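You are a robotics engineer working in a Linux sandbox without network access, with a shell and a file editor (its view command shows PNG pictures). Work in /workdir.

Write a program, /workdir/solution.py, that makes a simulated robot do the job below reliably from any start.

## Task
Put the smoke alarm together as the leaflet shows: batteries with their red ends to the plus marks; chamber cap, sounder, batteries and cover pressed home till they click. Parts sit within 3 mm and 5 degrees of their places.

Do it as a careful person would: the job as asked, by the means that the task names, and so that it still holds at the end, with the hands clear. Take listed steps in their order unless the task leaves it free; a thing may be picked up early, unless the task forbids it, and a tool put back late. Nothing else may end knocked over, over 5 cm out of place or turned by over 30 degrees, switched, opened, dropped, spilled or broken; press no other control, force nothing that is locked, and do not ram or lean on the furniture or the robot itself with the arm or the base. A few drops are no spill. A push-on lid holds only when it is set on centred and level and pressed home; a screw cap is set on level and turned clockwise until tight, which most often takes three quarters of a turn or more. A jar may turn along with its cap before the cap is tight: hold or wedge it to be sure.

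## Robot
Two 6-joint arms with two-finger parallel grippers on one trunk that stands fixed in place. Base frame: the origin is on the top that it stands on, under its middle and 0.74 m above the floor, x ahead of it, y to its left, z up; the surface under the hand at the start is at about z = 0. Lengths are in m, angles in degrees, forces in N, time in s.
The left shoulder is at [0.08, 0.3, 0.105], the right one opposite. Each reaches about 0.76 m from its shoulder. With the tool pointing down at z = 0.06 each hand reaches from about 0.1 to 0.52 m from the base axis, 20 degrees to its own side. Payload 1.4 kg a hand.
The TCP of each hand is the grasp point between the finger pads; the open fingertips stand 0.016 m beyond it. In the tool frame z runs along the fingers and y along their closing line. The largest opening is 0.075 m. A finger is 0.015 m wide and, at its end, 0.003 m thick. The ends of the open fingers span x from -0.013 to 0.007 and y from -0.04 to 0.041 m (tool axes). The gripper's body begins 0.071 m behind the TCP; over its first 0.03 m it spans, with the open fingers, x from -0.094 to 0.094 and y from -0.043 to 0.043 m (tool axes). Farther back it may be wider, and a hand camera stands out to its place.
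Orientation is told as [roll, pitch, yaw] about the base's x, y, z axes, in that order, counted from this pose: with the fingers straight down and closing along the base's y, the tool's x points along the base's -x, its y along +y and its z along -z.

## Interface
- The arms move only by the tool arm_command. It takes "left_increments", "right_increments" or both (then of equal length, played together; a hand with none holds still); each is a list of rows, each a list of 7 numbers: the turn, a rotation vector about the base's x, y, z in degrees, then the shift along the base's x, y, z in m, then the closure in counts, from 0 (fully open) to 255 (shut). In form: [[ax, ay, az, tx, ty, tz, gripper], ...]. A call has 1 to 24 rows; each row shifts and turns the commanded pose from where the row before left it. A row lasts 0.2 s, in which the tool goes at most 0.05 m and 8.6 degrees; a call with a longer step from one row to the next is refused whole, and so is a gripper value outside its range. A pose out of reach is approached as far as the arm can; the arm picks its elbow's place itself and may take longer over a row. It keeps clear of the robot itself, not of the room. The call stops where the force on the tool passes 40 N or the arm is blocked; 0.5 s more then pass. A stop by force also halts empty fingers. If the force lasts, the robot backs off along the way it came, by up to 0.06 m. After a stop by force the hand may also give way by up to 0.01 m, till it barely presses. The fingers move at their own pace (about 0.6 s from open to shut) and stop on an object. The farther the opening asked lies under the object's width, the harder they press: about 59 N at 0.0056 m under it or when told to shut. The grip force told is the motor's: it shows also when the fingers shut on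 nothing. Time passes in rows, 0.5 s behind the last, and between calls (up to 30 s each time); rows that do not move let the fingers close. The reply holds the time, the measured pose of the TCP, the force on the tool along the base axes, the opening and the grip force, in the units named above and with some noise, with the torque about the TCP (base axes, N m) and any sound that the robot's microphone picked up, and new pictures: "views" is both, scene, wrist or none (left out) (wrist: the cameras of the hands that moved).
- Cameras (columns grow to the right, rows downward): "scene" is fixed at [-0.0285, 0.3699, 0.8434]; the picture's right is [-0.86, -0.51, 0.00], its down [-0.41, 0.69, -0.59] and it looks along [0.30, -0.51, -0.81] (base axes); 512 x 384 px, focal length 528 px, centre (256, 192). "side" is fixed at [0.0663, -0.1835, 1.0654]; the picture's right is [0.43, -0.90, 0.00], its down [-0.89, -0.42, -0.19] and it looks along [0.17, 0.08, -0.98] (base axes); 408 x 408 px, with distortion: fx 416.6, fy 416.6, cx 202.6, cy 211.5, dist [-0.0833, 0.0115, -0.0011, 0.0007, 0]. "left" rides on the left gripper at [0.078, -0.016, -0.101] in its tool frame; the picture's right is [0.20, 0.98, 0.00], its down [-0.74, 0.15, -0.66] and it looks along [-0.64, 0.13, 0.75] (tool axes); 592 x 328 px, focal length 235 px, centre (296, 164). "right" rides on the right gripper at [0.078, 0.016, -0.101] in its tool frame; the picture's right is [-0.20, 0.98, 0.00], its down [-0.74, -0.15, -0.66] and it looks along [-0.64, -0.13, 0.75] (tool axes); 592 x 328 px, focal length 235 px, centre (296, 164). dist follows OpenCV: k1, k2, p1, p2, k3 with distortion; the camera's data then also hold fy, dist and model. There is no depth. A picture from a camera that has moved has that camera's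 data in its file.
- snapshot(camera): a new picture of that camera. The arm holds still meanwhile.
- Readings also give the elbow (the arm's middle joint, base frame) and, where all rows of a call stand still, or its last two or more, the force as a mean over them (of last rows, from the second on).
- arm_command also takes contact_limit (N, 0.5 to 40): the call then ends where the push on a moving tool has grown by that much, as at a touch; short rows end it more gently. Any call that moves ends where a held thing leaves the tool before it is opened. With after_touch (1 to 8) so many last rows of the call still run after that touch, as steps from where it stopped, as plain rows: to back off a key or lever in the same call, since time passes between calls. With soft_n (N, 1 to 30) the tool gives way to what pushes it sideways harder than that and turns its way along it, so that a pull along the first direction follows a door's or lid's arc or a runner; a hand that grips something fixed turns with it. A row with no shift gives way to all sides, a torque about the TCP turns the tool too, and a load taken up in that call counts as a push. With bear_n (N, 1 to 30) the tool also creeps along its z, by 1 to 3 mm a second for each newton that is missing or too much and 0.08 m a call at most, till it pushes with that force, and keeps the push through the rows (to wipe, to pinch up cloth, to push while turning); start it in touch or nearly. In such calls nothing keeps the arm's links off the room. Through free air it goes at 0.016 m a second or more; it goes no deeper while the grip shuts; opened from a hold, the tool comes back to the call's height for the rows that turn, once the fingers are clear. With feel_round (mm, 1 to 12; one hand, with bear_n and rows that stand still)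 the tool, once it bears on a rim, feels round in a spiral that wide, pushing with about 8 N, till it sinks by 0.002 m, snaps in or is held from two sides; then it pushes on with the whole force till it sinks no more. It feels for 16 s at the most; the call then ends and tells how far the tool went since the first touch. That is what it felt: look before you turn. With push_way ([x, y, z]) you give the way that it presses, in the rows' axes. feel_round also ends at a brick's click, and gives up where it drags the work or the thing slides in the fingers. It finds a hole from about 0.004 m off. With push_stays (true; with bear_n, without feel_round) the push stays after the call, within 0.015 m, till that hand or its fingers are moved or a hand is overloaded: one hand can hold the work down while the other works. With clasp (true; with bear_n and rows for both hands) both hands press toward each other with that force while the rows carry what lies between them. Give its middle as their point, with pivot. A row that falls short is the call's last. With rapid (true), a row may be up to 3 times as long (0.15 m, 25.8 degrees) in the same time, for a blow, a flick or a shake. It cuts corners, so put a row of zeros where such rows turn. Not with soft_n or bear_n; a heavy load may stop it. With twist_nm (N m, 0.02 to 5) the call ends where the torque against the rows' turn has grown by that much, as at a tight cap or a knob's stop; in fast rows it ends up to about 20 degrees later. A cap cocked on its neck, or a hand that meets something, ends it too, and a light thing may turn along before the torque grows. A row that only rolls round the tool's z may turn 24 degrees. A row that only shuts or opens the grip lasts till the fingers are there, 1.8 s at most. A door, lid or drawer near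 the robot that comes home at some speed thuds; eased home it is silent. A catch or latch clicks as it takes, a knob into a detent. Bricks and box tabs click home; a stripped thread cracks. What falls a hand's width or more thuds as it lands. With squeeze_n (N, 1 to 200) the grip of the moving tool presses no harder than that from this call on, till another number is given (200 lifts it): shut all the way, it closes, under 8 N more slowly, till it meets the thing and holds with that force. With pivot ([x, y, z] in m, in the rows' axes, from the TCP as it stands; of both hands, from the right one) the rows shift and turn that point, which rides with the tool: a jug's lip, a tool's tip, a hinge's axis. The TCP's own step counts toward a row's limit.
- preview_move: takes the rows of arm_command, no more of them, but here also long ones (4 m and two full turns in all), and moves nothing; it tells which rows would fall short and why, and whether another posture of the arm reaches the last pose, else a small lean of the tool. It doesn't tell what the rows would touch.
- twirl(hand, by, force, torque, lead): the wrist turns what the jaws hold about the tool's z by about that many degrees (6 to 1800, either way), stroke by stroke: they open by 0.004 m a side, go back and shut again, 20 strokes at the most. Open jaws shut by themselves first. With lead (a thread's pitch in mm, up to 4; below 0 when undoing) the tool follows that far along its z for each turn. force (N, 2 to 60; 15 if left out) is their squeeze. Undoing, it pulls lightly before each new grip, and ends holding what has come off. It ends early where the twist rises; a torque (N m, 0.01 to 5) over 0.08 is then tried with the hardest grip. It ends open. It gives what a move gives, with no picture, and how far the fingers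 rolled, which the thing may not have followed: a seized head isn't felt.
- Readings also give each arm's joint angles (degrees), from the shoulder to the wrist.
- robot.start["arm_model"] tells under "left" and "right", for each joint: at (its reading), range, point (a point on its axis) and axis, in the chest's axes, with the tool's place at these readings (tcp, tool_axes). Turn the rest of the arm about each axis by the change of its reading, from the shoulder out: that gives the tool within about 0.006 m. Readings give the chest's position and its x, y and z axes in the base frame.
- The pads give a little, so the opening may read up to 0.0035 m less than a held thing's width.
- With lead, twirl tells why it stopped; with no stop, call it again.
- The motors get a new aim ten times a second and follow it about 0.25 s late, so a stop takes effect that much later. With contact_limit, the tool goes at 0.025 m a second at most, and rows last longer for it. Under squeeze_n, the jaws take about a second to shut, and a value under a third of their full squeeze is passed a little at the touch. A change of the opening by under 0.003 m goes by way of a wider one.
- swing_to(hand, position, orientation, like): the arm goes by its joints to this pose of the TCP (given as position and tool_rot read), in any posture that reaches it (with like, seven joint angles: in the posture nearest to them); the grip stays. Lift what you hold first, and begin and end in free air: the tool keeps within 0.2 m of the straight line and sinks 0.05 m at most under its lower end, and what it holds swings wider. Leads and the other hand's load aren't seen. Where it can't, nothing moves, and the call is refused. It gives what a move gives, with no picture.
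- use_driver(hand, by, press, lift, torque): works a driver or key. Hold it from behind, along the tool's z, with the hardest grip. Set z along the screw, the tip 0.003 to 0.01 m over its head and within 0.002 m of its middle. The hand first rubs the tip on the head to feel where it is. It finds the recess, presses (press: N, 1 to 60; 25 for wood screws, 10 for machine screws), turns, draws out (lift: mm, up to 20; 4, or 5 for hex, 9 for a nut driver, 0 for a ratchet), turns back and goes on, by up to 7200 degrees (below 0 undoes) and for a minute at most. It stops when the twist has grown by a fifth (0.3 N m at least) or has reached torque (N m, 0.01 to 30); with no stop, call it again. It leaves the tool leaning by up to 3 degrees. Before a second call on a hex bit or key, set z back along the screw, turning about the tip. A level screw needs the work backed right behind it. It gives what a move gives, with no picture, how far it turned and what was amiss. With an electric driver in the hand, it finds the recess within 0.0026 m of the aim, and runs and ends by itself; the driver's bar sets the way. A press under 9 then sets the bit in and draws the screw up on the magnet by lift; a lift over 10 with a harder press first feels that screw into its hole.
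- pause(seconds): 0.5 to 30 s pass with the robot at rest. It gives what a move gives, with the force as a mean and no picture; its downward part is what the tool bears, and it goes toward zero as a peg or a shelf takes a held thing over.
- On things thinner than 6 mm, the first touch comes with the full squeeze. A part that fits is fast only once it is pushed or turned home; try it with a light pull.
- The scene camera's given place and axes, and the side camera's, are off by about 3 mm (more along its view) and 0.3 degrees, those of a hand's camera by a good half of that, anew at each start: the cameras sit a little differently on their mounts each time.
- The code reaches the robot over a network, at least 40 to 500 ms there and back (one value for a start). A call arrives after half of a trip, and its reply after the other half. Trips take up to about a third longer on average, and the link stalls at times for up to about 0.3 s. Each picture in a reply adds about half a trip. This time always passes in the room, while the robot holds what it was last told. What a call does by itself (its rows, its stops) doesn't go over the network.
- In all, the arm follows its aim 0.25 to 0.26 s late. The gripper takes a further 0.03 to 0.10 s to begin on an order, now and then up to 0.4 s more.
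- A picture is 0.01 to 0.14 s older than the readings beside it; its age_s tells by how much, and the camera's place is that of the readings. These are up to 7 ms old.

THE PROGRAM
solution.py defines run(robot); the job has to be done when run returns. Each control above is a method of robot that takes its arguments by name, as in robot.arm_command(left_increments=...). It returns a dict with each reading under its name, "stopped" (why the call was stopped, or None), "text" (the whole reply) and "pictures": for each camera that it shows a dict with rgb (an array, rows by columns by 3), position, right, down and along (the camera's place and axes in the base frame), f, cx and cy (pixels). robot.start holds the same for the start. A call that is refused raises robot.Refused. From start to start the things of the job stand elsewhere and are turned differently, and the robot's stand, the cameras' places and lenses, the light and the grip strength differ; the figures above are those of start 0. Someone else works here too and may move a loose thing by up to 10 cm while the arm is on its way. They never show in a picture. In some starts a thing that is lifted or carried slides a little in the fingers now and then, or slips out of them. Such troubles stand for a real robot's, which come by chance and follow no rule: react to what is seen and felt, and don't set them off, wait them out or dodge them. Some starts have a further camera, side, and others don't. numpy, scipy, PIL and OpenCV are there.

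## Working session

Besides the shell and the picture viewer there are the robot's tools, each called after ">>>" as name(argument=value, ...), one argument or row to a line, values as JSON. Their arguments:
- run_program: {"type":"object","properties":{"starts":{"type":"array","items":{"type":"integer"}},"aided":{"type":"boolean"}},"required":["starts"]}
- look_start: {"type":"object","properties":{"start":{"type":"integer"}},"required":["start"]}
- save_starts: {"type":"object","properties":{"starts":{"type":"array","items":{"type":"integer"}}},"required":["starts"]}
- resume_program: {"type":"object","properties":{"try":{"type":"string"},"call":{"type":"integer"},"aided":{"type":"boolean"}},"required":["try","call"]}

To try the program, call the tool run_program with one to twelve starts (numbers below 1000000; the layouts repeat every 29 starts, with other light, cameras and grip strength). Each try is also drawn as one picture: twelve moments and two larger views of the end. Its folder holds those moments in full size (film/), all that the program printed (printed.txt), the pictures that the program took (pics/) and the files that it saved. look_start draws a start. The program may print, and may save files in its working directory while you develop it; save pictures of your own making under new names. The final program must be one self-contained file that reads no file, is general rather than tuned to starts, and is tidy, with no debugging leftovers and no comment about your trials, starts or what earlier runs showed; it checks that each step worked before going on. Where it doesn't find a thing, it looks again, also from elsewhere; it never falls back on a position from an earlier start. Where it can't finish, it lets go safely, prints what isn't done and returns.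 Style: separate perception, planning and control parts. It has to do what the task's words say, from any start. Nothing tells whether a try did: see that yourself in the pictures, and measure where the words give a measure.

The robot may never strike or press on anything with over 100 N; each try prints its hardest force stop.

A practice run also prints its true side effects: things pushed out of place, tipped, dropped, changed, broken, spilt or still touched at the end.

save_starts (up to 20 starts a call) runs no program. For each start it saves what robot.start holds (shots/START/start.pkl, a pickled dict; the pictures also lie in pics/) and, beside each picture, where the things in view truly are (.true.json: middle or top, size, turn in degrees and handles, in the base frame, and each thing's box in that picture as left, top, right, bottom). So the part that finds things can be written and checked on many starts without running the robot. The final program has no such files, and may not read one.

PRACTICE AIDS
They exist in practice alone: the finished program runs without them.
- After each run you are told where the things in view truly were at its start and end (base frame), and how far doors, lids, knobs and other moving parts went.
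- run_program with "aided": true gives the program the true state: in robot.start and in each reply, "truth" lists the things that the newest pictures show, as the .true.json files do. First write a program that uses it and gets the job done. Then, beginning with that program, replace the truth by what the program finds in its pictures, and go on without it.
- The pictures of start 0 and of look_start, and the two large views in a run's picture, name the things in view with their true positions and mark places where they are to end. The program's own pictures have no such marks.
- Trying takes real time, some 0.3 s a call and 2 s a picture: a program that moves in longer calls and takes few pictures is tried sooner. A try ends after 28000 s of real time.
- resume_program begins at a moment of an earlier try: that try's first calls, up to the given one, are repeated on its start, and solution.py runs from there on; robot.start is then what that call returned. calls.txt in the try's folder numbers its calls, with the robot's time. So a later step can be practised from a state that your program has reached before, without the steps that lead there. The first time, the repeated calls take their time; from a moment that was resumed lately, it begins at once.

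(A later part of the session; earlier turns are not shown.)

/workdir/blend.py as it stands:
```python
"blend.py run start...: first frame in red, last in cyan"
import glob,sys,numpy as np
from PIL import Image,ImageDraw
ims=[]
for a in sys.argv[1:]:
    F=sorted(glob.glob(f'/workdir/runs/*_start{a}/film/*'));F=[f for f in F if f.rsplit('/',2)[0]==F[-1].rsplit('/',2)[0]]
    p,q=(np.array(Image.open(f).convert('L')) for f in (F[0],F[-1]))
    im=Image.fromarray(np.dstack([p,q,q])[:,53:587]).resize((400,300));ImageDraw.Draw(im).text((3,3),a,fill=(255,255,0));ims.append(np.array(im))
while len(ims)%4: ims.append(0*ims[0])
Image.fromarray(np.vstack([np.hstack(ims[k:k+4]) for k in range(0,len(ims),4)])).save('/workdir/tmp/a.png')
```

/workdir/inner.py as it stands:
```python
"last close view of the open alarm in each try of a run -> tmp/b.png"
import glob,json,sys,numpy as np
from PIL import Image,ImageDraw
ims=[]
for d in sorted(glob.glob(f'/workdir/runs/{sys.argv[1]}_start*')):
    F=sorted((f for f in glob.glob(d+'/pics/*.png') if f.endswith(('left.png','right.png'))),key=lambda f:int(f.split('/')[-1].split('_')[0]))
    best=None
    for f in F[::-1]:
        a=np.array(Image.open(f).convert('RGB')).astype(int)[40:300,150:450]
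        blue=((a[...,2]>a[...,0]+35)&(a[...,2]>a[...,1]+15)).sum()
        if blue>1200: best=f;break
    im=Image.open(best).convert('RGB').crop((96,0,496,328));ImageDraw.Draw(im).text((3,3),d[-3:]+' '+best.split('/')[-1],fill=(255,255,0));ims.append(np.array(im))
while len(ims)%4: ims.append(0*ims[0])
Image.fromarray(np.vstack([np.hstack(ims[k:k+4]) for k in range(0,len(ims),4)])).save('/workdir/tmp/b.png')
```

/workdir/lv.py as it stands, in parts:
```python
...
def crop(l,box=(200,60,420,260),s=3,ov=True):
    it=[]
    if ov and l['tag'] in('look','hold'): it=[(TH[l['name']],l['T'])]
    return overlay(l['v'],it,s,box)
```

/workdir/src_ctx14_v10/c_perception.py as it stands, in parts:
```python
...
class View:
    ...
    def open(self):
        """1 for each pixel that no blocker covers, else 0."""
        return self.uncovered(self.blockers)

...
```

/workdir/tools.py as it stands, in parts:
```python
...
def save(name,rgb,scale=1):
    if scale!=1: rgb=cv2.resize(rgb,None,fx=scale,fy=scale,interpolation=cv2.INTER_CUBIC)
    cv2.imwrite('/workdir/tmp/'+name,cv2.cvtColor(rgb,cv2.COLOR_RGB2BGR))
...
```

>>> run_program(
  starts=[544,545,546,547,548,549,550,551,552,553,554,555],
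)

```text
start 544: the program ran to its end; ended at 430 s after 316 calls; force stops 0; side effects: none; picture: runs/086_start544/film.png
truly, at the start (base frame, m): circuit board middle [0.372, 0.02, 0.013], turned -47.0 degrees; insect screen middle [0.123, -0.125, 0.005], turned -135.0 degrees; red test plunger middle [0.468, -0.251, 0.022], turned 135.0 degrees; chamber cap middle [0.435, -0.095, 0.006], turned 68.0 degrees; sounder middle [0.363, 0.171, 0.008], turned 173.0 degrees; blue battery middle [0.213, -0.026, 0.007], turned -165.0 degrees; blue battery middle [0.19, -0.418, 0.007], turned -105.0 degrees; alarm cover middle [0.348, -0.537, 0.027], turned 20.0 degrees; battery rest middle [0.265, -0.375, 0.006], turned -90.0 degrees; leaflet middle [0.621, -0.069, 0.133], turned -89.0 degrees
truly, at the end (base frame, m): circuit board middle [0.32, -0.191, 0.043], turned -90.0 degrees; insect screen middle [0.321, -0.223, 0.042], turned -150.0 degrees; red test plunger middle [0.32, -0.191, 0.058], turned 165.0 degrees; chamber cap middle [0.32, -0.223, 0.053], turned 52.0 degrees; sounder middle [0.32, -0.159, 0.04], turned -68.0 degrees; blue battery middle [0.364, -0.19, 0.037], turned -90.0 degrees; blue battery middle [0.276, -0.19, 0.037], turned -90.0 degrees; alarm cover middle [0.32, -0.19, 0.049], turned 126.0 degrees; battery rest middle [0.265, -0.375, 0.006], turned -90.0 degrees
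The smoke alarm is assembled.

start 545: the program ran to its end; ended at 501 s after 348 calls; force stops 0; side effects: none; picture: runs/086_start545/film.png
truly, at the start (base frame, m): circuit board middle [0.064, -0.152, 0.013], turned -73.0 degrees; insect screen middle [0.464, 0.055, 0.005], turned 71.0 degrees; red test plunger middle [0.1, 0.056, 0.022], turned 21.0 degrees; chamber cap middle [0.314, -0.085, 0.006], turned 51.0 degrees; sounder middle [0.301, 0.055, 0.008], turned -112.0 degrees; blue battery middle [0.182, -0.091, 0.007], turned -170.0 degrees; blue battery middle [0.141, -0.52, 0.007], turned -115.0 degrees; alarm cover middle [0.298, -0.62, 0.027], turned -118.0 degrees; leaflet middle [0.585, -0.225, 0.133], turned -82.0 degrees; battery rest middle [0.265, -0.425, 0.006], turned -90.0 degrees
truly, at the end (base frame, m): insect screen middle [0.321, -0.273, 0.042], turned -33.0 degrees; red test plunger middle [0.32, -0.241, 0.058], turned 4.0 degrees; chamber cap middle [0.32, -0.273, 0.053], turned 21.0 degrees; sounder middle [0.32, -0.209, 0.04], turned -143.0 degrees; blue battery middle [0.364, -0.24, 0.037], turned -91.0 degrees; blue battery middle [0.276, -0.24, 0.037], turned -90.0 degrees; alarm cover middle [0.32, -0.24, 0.049], turned 2.0 degrees; battery rest middle [0.265, -0.425, 0.006], turned -90.0 degrees; leaflet middle [0.585, -0.225, 0.133], turned -82.0 degrees
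Setback: the circuit board lies otherwise than thought.
The smoke alarm is assembled.

start 546: the program ran to its end; ended at 1002 s after 609 calls; force stops 0; side effects: none; picture: runs/086_start546/film.png
truly, at the start (base frame, m): circuit board middle [0.227, 0.155, 0.013], turned -34.0 degrees; insect screen middle [0.398, 0.091, 0.005], turned 43.0 degrees; red test plunger middle [0.331, 0.16, 0.022], turned 16.0 degrees; chamber cap middle [0.418, 0.275, 0.006], turned -41.0 degrees; sounder middle [0.444, -0.017, 0.008], turned -58.0 degrees; blue battery middle [0.405, -0.239, 0.007], turned -23.0 degrees; blue battery middle [0.438, -0.163, 0.007], turned 38.0 degrees; alarm cover middle [0.19, -0.514, 0.027], turned -9.0 degrees; battery rest middle [0.265, -0.275, 0.006], turned -90.0 degrees; leaflet middle [0.598, -0.074, 0.133], turned -84.0 degrees
truly, at the end (base frame, m): circuit board middle [0.32, -0.091, 0.043], turned -90.0 degrees; insect screen middle [0.321, -0.123, 0.042], turned 165.0 degrees; red test plunger middle [0.32, -0.091, 0.058], turned 166.0 degrees; chamber cap middle [0.32, -0.123, 0.053], turned -162.0 degrees; sounder middle [0.32, -0.059, 0.04], turned 61.0 degrees; blue battery middle [0.364, -0.09, 0.037], turned -90.0 degrees; blue battery middle [0.276, -0.09, 0.037], turned -90.0 degrees; alarm cover middle [0.32, -0.09, 0.049], turned 111.0 degrees; battery rest middle [0.265, -0.275, 0.006], turned -90.0 degrees
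Setback: the circuit board slipped out of the fingers.
Setback: the circuit board is not where it was.
Setback: there is no room for the hand at the circuit board.
Setback: the circuit board seems to be out of reach.
Setback: the circuit board is not where it was.
Setback: the circuit board cannot be found.
Setback: the circuit board cannot be found.
Setback: the circuit board is not where it was.
Setback: the circuit board is not where it was.
Setback: the circuit board is not where it was.
Setback: the circuit board slipped out of the fingers.
The smoke alarm is assembled.

start 547: the program ran to its end; ended at 717 s after 372 calls; force stops 0; side effects: none; picture: runs/086_start547/film.png
truly, at the start (base frame, m): circuit board middle [0.181, 0.184, 0.013], turned -10.0 degrees; insect screen middle [0.09, -0.034, 0.005], turned -92.0 degrees; red test plunger middle [0.105, -0.111, 0.022], turned 139.0 degrees; sounder middle [0.305, -0.008, 0.008], turned -19.0 degrees; blue battery middle [0.356, -0.494, 0.007], turned 14.0 degrees; blue battery middle [0.421, -0.475, 0.007], turned -60.0 degrees; alarm cover middle [0.266, -0.632, 0.027], turned -90.0 degrees; battery rest middle [0.265, -0.425, 0.006], turned -90.0 degrees; leaflet middle [0.623, -0.183, 0.133], turned -88.0 degrees
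truly, at the end (base frame, m): circuit board middle [0.319, -0.241, 0.043], turned -90.0 degrees; insect screen middle [0.32, -0.273, 0.042], turned -107.0 degrees; red test plunger middle [0.319, -0.241, 0.058], turned 140.0 degrees; chamber cap middle [0.319, -0.273, 0.053], turned 98.0 degrees; sounder middle [0.319, -0.209, 0.04], turned -33.0 degrees; blue battery middle [0.276, -0.24, 0.037], turned -90.0 degrees; blue battery middle [0.364, -0.24, 0.037], turned -90.0 degrees; alarm cover middle [0.32, -0.24, 0.049], turned 31.0 degrees; battery rest middle [0.265, -0.425, 0.006], turned -90.0 degrees
Setback: there is no room for the hand at the circuit board.
Setback: there is no room for the hand at the circuit board.
Setback: there is no room for the hand at the insect screen.
The smoke alarm is assembled.

start 548: the program ran to its end; ended at 661 s after 355 calls; force stops 0; side effects: none; picture: runs/086_start548/film.png
truly, at the start (base frame, m): circuit board middle [0.189, 0.417, 0.013], turned 86.0 degrees; insect screen middle [0.317, 0.401, 0.005], turned 105.0 degrees; red test plunger middle [0.409, 0.572, 0.022], turned -89.0 degrees; chamber cap middle [0.192, 0.587, 0.006], turned -168.0 degrees; sounder middle [0.251, 0.463, 0.008], turned -40.0 degrees; blue battery middle [0.371, -0.231, 0.007], turned -173.0 degrees; blue battery middle [0.068, 0.084, 0.007], turned -36.0 degrees; alarm cover middle [0.427, -0.065, 0.027], turned -4.0 degrees; battery rest middle [0.265, 0.025, 0.006], turned -90.0 degrees
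truly, at the end (base frame, m): circuit board middle [0.32, 0.209, 0.043], turned -90.0 degrees; insect screen middle [0.32, 0.177, 0.042], turned 30.0 degrees; red test plunger middle [0.32, 0.209, 0.058], turned 60.0 degrees; chamber cap middle [0.32, 0.177, 0.053], turned 87.0 degrees; sounder middle [0.32, 0.241, 0.04], turned -55.0 degrees; blue battery middle [0.276, 0.21, 0.037], turned -89.0 degrees; blue battery middle [0.364, 0.21, 0.037], turned -90.0 degrees; alarm cover middle [0.32, 0.21, 0.049], turned -139.0 degrees; battery rest middle [0.265, 0.025, 0.006], turned -90.0 degrees; white pizza box lid flap middle [0.21, -0.682, 0.002], turned to 0.0 degrees (shut 90.0, open 0.0)
truly, parts that move: white pizza box lid flap turns from 90 (shut) to 0 (open) degrees: 0 at the start, 0 to 0 on the way, 0 at the end
The smoke alarm is assembled.

start 549: the program ran to its end; ended at 609 s after 383 calls; force stops 0; side effects: none; picture: runs/086_start549/film.png
truly, at the start (base frame, m): circuit board middle [0.131, 0.013, 0.013], turned 37.0 degrees; insect screen middle [0.124, 0.155, 0.005], turned 37.0 degrees; red test plunger middle [0.483, -0.114, 0.022], turned 115.0 degrees; chamber cap middle [0.393, 0.068, 0.006], turned -75.0 degrees; sounder middle [0.344, 0.005, 0.008], turned 21.0 degrees; blue battery middle [0.453, -0.271, 0.007], turned 96.0 degrees; blue battery middle [0.161, -0.226, 0.007], turned 51.0 degrees; alarm cover middle [0.417, -0.421, 0.027], turned -91.0 degrees; battery rest middle [0.265, -0.375, 0.006], turned -90.0 degrees; leaflet middle [0.621, -0.228, 0.133], turned -93.0 degrees
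truly, at the end (base frame, m): circuit board middle [0.32, -0.19, 0.043], turned -90.0 degrees; insect screen middle [0.32, -0.222, 0.042], turned -9.0 degrees; red test plunger middle [0.32, -0.19, 0.058], turned 87.0 degrees; chamber cap middle [0.32, -0.222, 0.053], turned -1.0 degrees; sounder middle [0.32, -0.158, 0.04], turned 7.0 degrees; blue battery middle [0.276, -0.19, 0.037], turned -91.0 degrees; alarm cover middle [0.32, -0.19, 0.049], turned -15.0 degrees; battery rest middle [0.265, -0.375, 0.006], turned -90.0 degrees; leaflet middle [0.621, -0.228, 0.133], turned -93.0 degrees
Setback: there is no free way for the right arm.
The smoke alarm is assembled.

start 550: the program ran to its end; ended at 623 s after 371 calls; force stops 0; side effects: none; picture: runs/086_start550/film.png
truly, at the start (base frame, m): circuit board middle [0.196, -0.042, 0.013], turned 16.0 degrees; insect screen middle [0.138, -0.236, 0.005], turned -102.0 degrees; red test plunger middle [0.362, -0.018, 0.022], turned 175.0 degrees; chamber cap middle [0.255, 0.137, 0.006], turned 111.0 degrees; sounder middle [0.435, 0.211, 0.008], turned -53.0 degrees; blue battery middle [0.145, -0.387, 0.007], turned -102.0 degrees; blue battery middle [0.448, -0.386, 0.007], turned -101.0 degrees; alarm cover middle [0.243, -0.559, 0.027], turned 81.0 degrees; leaflet middle [0.588, -0.266, 0.133], turned -91.0 degrees; battery rest middle [0.265, -0.375, 0.006], turned -90.0 degrees
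truly, at the end (base frame, m): circuit board middle [0.32, -0.191, 0.043], turned -90.0 degrees; insect screen middle [0.32, -0.222, 0.042], turned -86.0 degrees; red test plunger middle [0.32, -0.191, 0.058], turned 175.0 degrees; chamber cap middle [0.32, -0.223, 0.053], turned 155.0 degrees; sounder middle [0.32, -0.159, 0.04], turned -128.0 degrees; blue battery middle [0.276, -0.19, 0.037], turned -90.0 degrees; blue battery middle [0.364, -0.19, 0.037], turned -90.0 degrees; alarm cover middle [0.32, -0.19, 0.049], turned -158.0 degrees; battery rest middle [0.265, -0.375, 0.006], turned -90.0 degrees; leaflet middle [0.588, -0.266, 0.133], turned -91.0 degrees
Setback: the insect screen is not where it was.
The smoke alarm is assembled.

start 551: the program ran to its end; ended at 633 s after 352 calls; force stops 0; side effects: none; picture: runs/086_start551/film.png
truly, at the start (base frame, m): circuit board middle [0.252, -0.23, 0.013], turned 44.0 degrees; insect screen middle [0.095, -0.014, 0.005], turned 168.0 degrees; red test plunger middle [0.225, 0.164, 0.022], turned -65.0 degrees; chamber cap middle [0.202, 0.113, 0.006], turned 44.0 degrees; sounder middle [0.397, 0.027, 0.008], turned -58.0 degrees; blue battery middle [0.286, -0.334, 0.007], turned 104.0 degrees; blue battery middle [0.531, -0.083, 0.007], turned 51.0 degrees; alarm cover middle [0.594, -0.237, 0.027], turned 132.0 degrees; battery rest middle [0.382, -0.219, 0.006], turned -45.0 degrees; leaflet middle [0.529, 0.136, 0.133], turned -46.0 degrees
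truly, at the end (base frame, m): circuit board middle [0.29, -0.05, 0.043], turned -46.0 degrees; insect screen middle [0.313, -0.073, 0.042], turned -164.0 degrees; red test plunger middle [0.29, -0.05, 0.058], turned -65.0 degrees; chamber cap middle [0.312, -0.073, 0.053], turned 118.0 degrees; sounder middle [0.268, -0.027, 0.04], turned 47.0 degrees; blue battery middle [0.259, -0.081, 0.037], turned -45.0 degrees; blue battery middle [0.321, -0.018, 0.037], turned -46.0 degrees; alarm cover middle [0.29, -0.049, 0.049], turned 117.0 degrees; battery rest middle [0.382, -0.219, 0.006], turned -45.0 degrees; leaflet middle [0.529, 0.136, 0.133], turned -46.0 degrees
The smoke alarm is assembled.

start 552: the program ran to its end; ended at 632 s after 381 calls; force stops 0; side effects: none; picture: runs/086_start552/film.png
truly, at the start (base frame, m): circuit board middle [0.107, 0.13, 0.013], turned -162.0 degrees; insect screen middle [0.387, 0.087, 0.005], turned 6.0 degrees; red test plunger middle [0.335, 0.31, 0.022], turned -160.0 degrees; chamber cap middle [0.291, 0.112, 0.006], turned -147.0 degrees; sounder middle [0.081, -0.018, 0.008], turned 119.0 degrees; blue battery middle [0.438, -0.081, 0.007], turned -172.0 degrees; blue battery middle [0.135, -0.186, 0.007], turned 51.0 degrees; alarm cover middle [0.494, -0.33, 0.027], turned -163.0 degrees; battery rest middle [0.265, -0.275, 0.006], turned -90.0 degrees; leaflet middle [0.617, -0.011, 0.133], turned -90.0 degrees
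truly, at the end (base frame, m): circuit board middle [0.32, -0.091, 0.043], turned -90.0 degrees; insect screen middle [0.32, -0.122, 0.042], turned -86.0 degrees; red test plunger middle [0.32, -0.091, 0.058], turned 154.0 degrees; chamber cap middle [0.32, -0.123, 0.053], turned -86.0 degrees; sounder middle [0.32, -0.059, 0.04], turned -165.0 degrees; blue battery middle [0.364, -0.09, 0.037], turned -90.0 degrees; blue battery middle [0.276, -0.09, 0.037], turned -91.0 degrees; alarm cover middle [0.32, -0.09, 0.049], turned -12.0 degrees; battery rest middle [0.265, -0.275, 0.006], turned -90.0 degrees
The smoke alarm is assembled.

start 553: the program ran to its end; ended at 562 s after 383 calls; force stops 0; side effects: none; picture: runs/086_start553/film.png
truly, at the start (base frame, m): circuit board middle [0.188, 0.152, 0.013], turned -26.0 degrees; insect screen middle [0.375, 0.058, 0.005], turned -43.0 degrees; chamber cap middle [0.374, 0.156, 0.006], turned 153.0 degrees; sounder middle [0.121, 0.054, 0.008], turned -96.0 degrees; blue battery middle [0.35, -0.262, 0.007], turned 56.0 degrees; blue battery middle [0.126, -0.054, 0.007], turned 177.0 degrees; alarm cover middle [0.362, -0.42, 0.027], turned 162.0 degrees; battery rest middle [0.265, -0.275, 0.006], turned -90.0 degrees; leaflet middle [0.56, -0.079, 0.133], turned -92.0 degrees
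truly, at the end (base frame, m): circuit board middle [0.321, -0.091, 0.043], turned -90.0 degrees; insect screen middle [0.321, -0.123, 0.042], turned -118.0 degrees; red test plunger middle [0.32, -0.091, 0.058], turned -164.0 degrees; chamber cap middle [0.321, -0.123, 0.053], turned -177.0 degrees; sounder middle [0.321, -0.059, 0.04], turned -141.0 degrees; blue battery middle [0.364, -0.09, 0.037], turned -90.0 degrees; blue battery middle [0.276, -0.09, 0.037], turned -91.0 degrees; alarm cover middle [0.32, -0.09, 0.049], turned -122.0 degrees; battery rest middle [0.265, -0.275, 0.006], turned -90.0 degrees
The smoke alarm is assembled.

start 554: the program ran to its end; ended at 470 s after 324 calls; force stops 0; side effects: none; picture: runs/086_start554/film.png
truly, at the start (base frame, m): circuit board middle [0.294, 0.001, 0.013], turned -66.0 degrees; insect screen middle [0.184, -0.26, 0.005], turned -83.0 degrees; red test plunger middle [0.177, 0.164, 0.022], turned -141.0 degrees; chamber cap middle [0.44, 0.053, 0.006], turned -121.0 degrees; sounder middle [0.452, -0.339, 0.008], turned 1.0 degrees; blue battery middle [0.428, -0.398, 0.007], turned 68.0 degrees; blue battery middle [0.332, -0.425, 0.011], turned 127.0 degrees; alarm cover middle [0.427, -0.658, 0.027], turned -21.0 degrees; battery rest middle [0.317, -0.478, 0.006], turned -78.0 degrees; leaflet middle [0.603, -0.144, 0.133], turned -87.0 degrees
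truly, at the end (base frame, m): circuit board middle [0.32, -0.241, 0.043], turned -90.0 degrees; red test plunger middle [0.32, -0.241, 0.058], turned -6.0 degrees; chamber cap middle [0.32, -0.273, 0.053], turned 89.0 degrees; sounder middle [0.32, -0.209, 0.04], turned 91.0 degrees; blue battery middle [0.364, -0.24, 0.037], turned -90.0 degrees; blue battery middle [0.276, -0.24, 0.037], turned -91.0 degrees; alarm cover middle [0.32, -0.24, 0.049], turned -37.0 degrees; battery rest middle [0.317, -0.478, 0.006], turned -78.0 degrees
Setback: the insect screen is not where it was.
The smoke alarm is assembled.

start 555: the program ran to its end; ended at 485 s after 318 calls; force stops 0; side effects: none; picture: runs/086_start555/film.png
truly, at the start (base frame, m): circuit board middle [0.48, 0.015, 0.013], turned 166.0 degrees; insect screen middle [0.144, -0.084, 0.005], turned -27.0 degrees; red test plunger middle [0.457, -0.073, 0.022], turned 55.0 degrees; chamber cap middle [0.343, 0.083, 0.006], turned -125.0 degrees; sounder middle [0.328, 0.151, 0.008], turned -165.0 degrees; blue battery middle [0.282, -0.044, 0.007], turned 102.0 degrees; blue battery middle [0.126, -0.156, 0.007], turned 21.0 degrees; alarm cover middle [0.379, -0.525, 0.027], turned -91.0 degrees; battery rest middle [0.265, -0.375, 0.006], turned -90.0 degrees; leaflet middle [0.618, -0.268, 0.133], turned -90.0 degrees
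truly, at the end (base frame, m): circuit board middle [0.32, -0.191, 0.043], turned -90.0 degrees; insect screen middle [0.321, -0.222, 0.042], turned -27.0 degrees; red test plunger middle [0.32, -0.191, 0.058], turned 98.0 degrees; chamber cap middle [0.32, -0.223, 0.053], turned 85.0 degrees; sounder middle [0.32, -0.159, 0.04], turned 149.0 degrees; blue battery middle [0.364, -0.19, 0.037], turned -90.0 degrees; blue battery middle [0.276, -0.19, 0.037], turned -90.0 degrees; alarm cover middle [0.32, -0.19, 0.049], turned -77.0 degrees; battery rest middle [0.265, -0.375, 0.006], turned -90.0 degrees; leaflet middle [0.618, -0.268, 0.133], turned -90.0 degrees
The smoke alarm is assembled.
```

```bash
cd /workdir; python3 inner.py 086; python3 blend.py 544 545 546 547 548 549 550 551 552 553 554 555; ls runs/086_start546/pics | grep png | head -120 | tr '\n' ' '
```

```text
000_left.png 000_right.png 000_scene.png 000_side.png 003_scene.png 004_side.png 008_right.png 012_right.png 017_right.png 021_right.png 026_right.png 029_right.png 031_right.png 038_right.png 046_scene.png 047_side.png 053_right.png 055_scene.png 056_side.png 061_right.png 062_scene.png 063_side.png 068_right.png 071_scene.png 072_side.png 076_right.png 077_scene.png 078_side.png 081_right.png 082_scene.png 083_side.png 086_right.png 087_scene.png 088_side.png 091_right.png 092_scene.png 093_side.png 099_left.png 102_left.png 107_left.png 112_left.png 120_right.png 122_scene.png 123_side.png 127_right.png 128_scene.png 129_side.png 132_right.png 133_scene.png 134_side.png 137_right.png 138_scene.png 139_side.png 142_right.png 143_scene.png 144_side.png 149_left.png 150_scene.png 151_side.png 155_left.png 156_scene.png 157_side.png 160_left.png 161_scene.png 162_side.png 163_scene.png 164_side.png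 167_left.png 168_scene.png 169_side.png 172_left.png 173_scene.png 174_side.png 177_left.png 178_scene.png 179_side.png 182_left.png 183_scene.png 184_side.png 191_right.png 192_scene.png 193_side.png 196_right.png 197_scene.png 198_side.png 201_right.png 202_scene.png 203_side.png 204_scene.png 205_side.png 208_right.png 209_scene.png 210_side.png 214_right.png 216_right.png 219_scene.png 220_side.png 224_right.png 225_scene.png 226_side.png 229_right.png 230_scene.png 231_side.png 235_right.png 236_scene.png 237_side.png 241_right.png 246_right.png 248_right.png 250_scene.png 251_side.png 255_right.png 256_scene.png 257_side.png 260_right.png 261_scene.png 262_side.png 265_right.png 266_scene.png 267_side.png 
```

View /workdir/tmp/b.png

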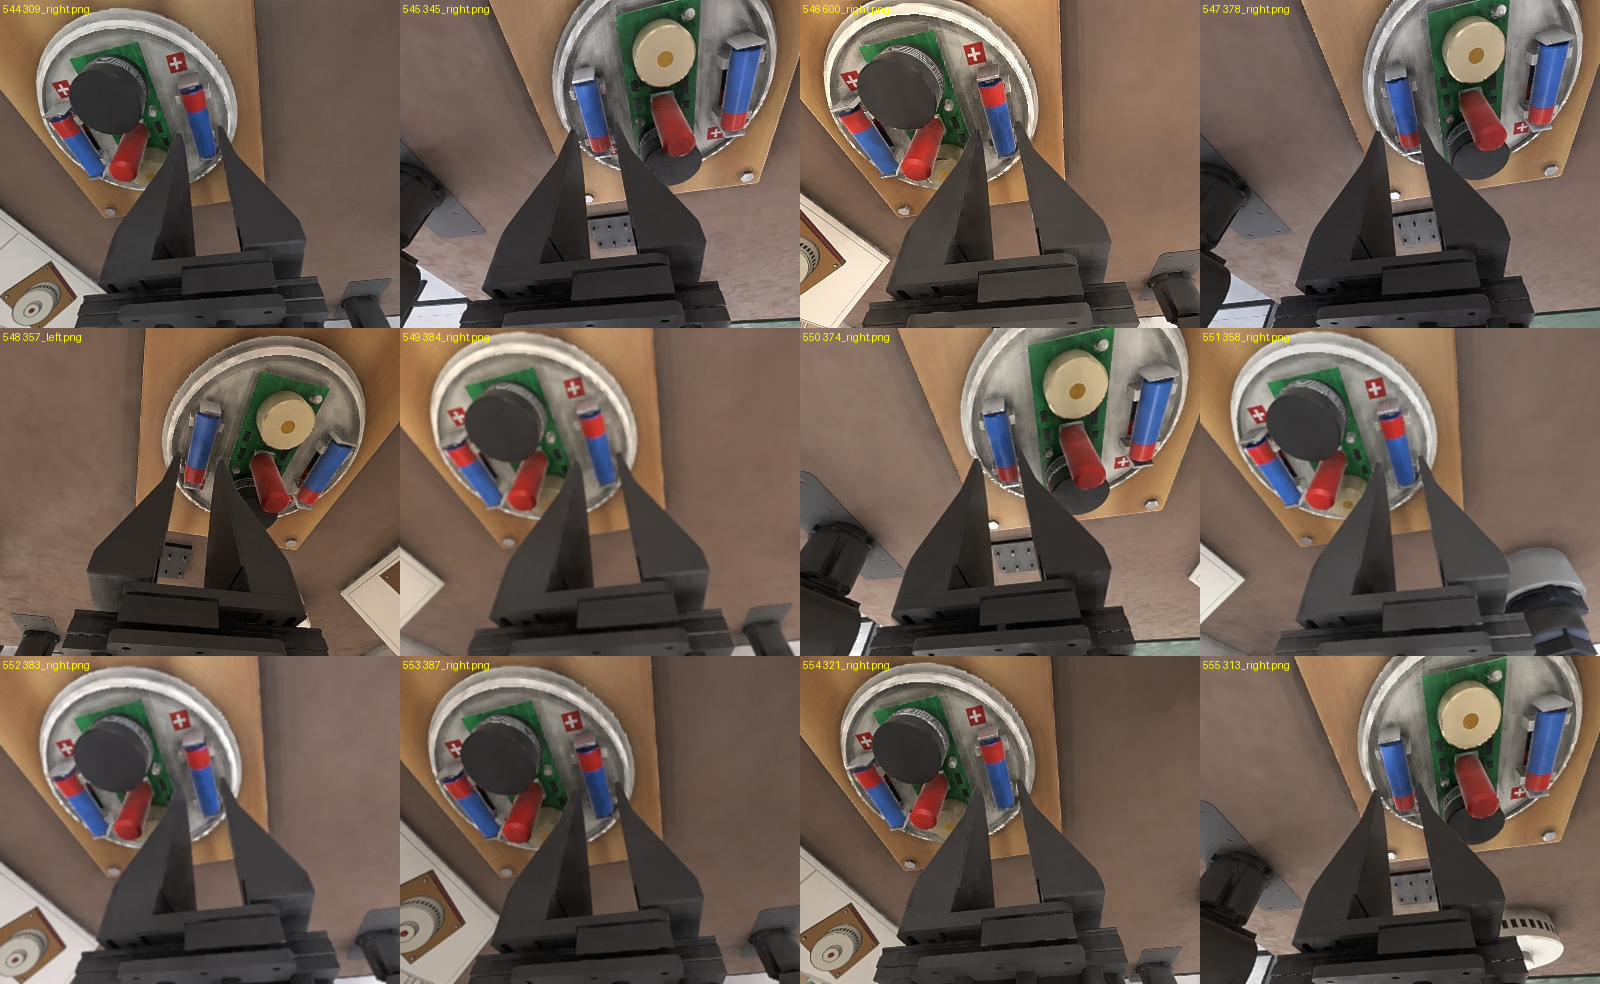

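View /workdir/tmp/a.png

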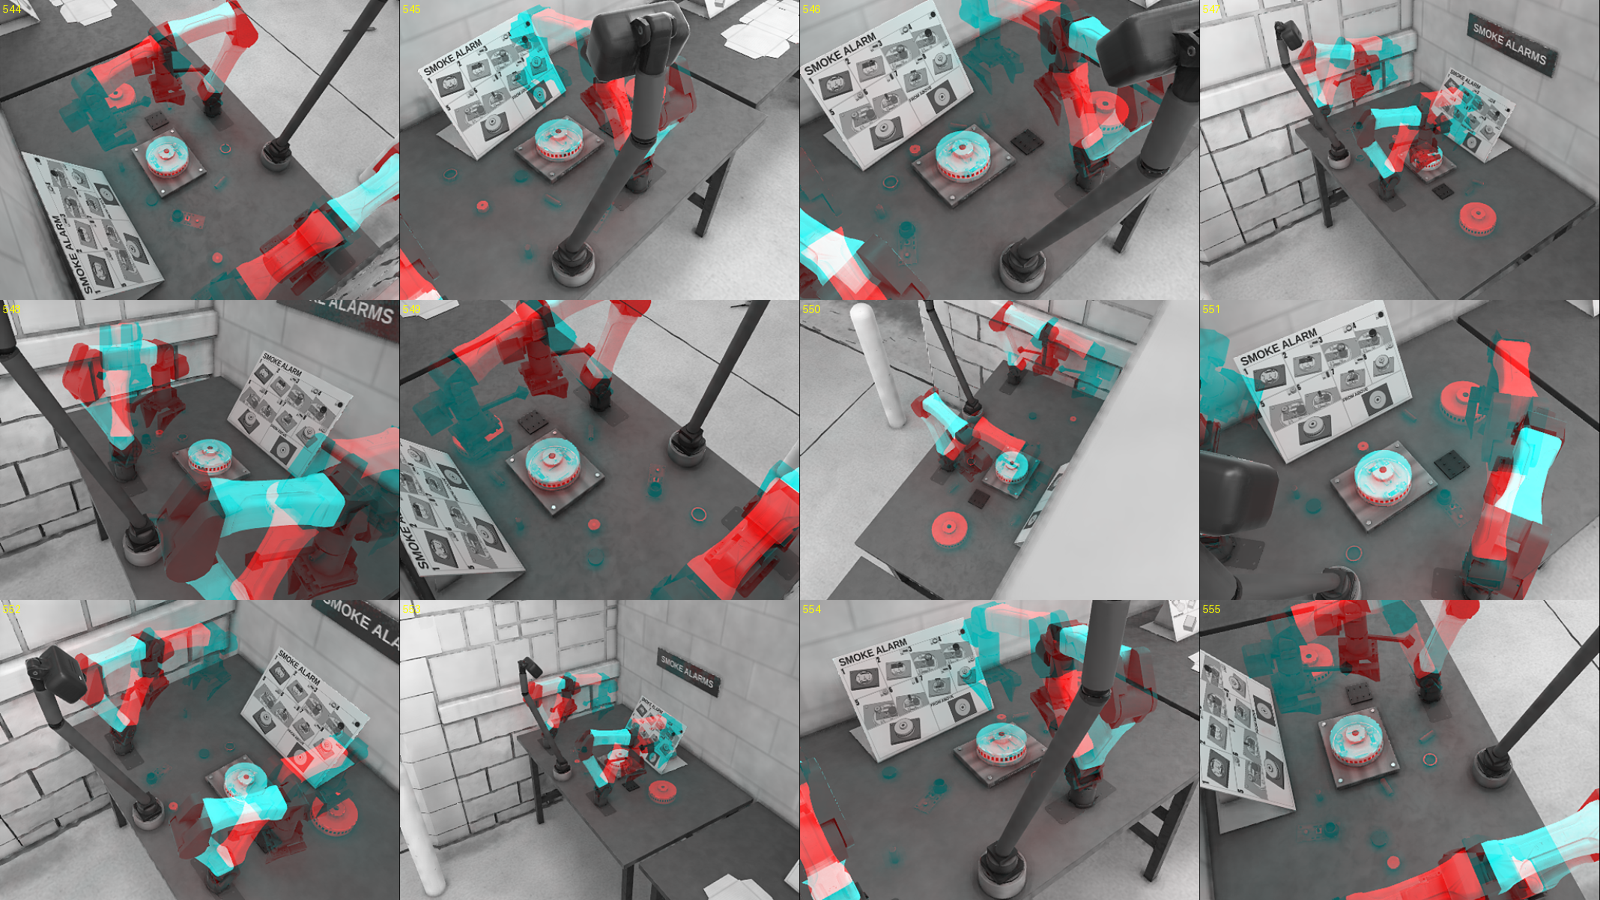

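```bash
cd /workdir && ls runs/086_start546/pics | grep png | sed -n 121,160p | tr '\n' ' '; python3 - <<'E'
from PIL import Image,ImageDraw
import numpy as np,glob
F=[f for f in sorted(glob.glob('runs/086_start546/pics/*_right.png'))]
sel=[f for f in F if int(f.split('/')[-1][:3]) in (31,38,53,61,68,120,214,216,246,248)]+[f for f in F if 267<int(f.split('/')[-1][:3])][:10]
ims=[]
for f in sel:
    im=Image.open(f).convert('RGB').crop((96,0,496,260));ImageDraw.Draw(im).text((3,3),f[-13:],fill=(255,255,0));ims.append(np.array(im))
Image.fromarray(np.vstack([np.hstack(ims[k:k+4]) for k in range(0,20,4)])).save('tmp/a.png')
E
```

```text
271_right.png 273_right.png 275_right.png 279_right.png 285_scene.png 286_side.png 290_right.png 291_scene.png 292_side.png 296_right.png 298_right.png 300_right.png 305_right.png 309_right.png 311_right.png 317_right.png 320_right.png 324_right.png 326_right.png 328_right.png 338_right.png 341_right.png 343_right.png 353_right.png 357_right.png 363_left.png 366_left.png 368_left.png 371_left.png 375_left.png 390_right.png 392_right.png 394_right.png 398_right.png 402_right.png 404_right.png 412_right.png 417_right.png 420_right.png 424_right.png 
```

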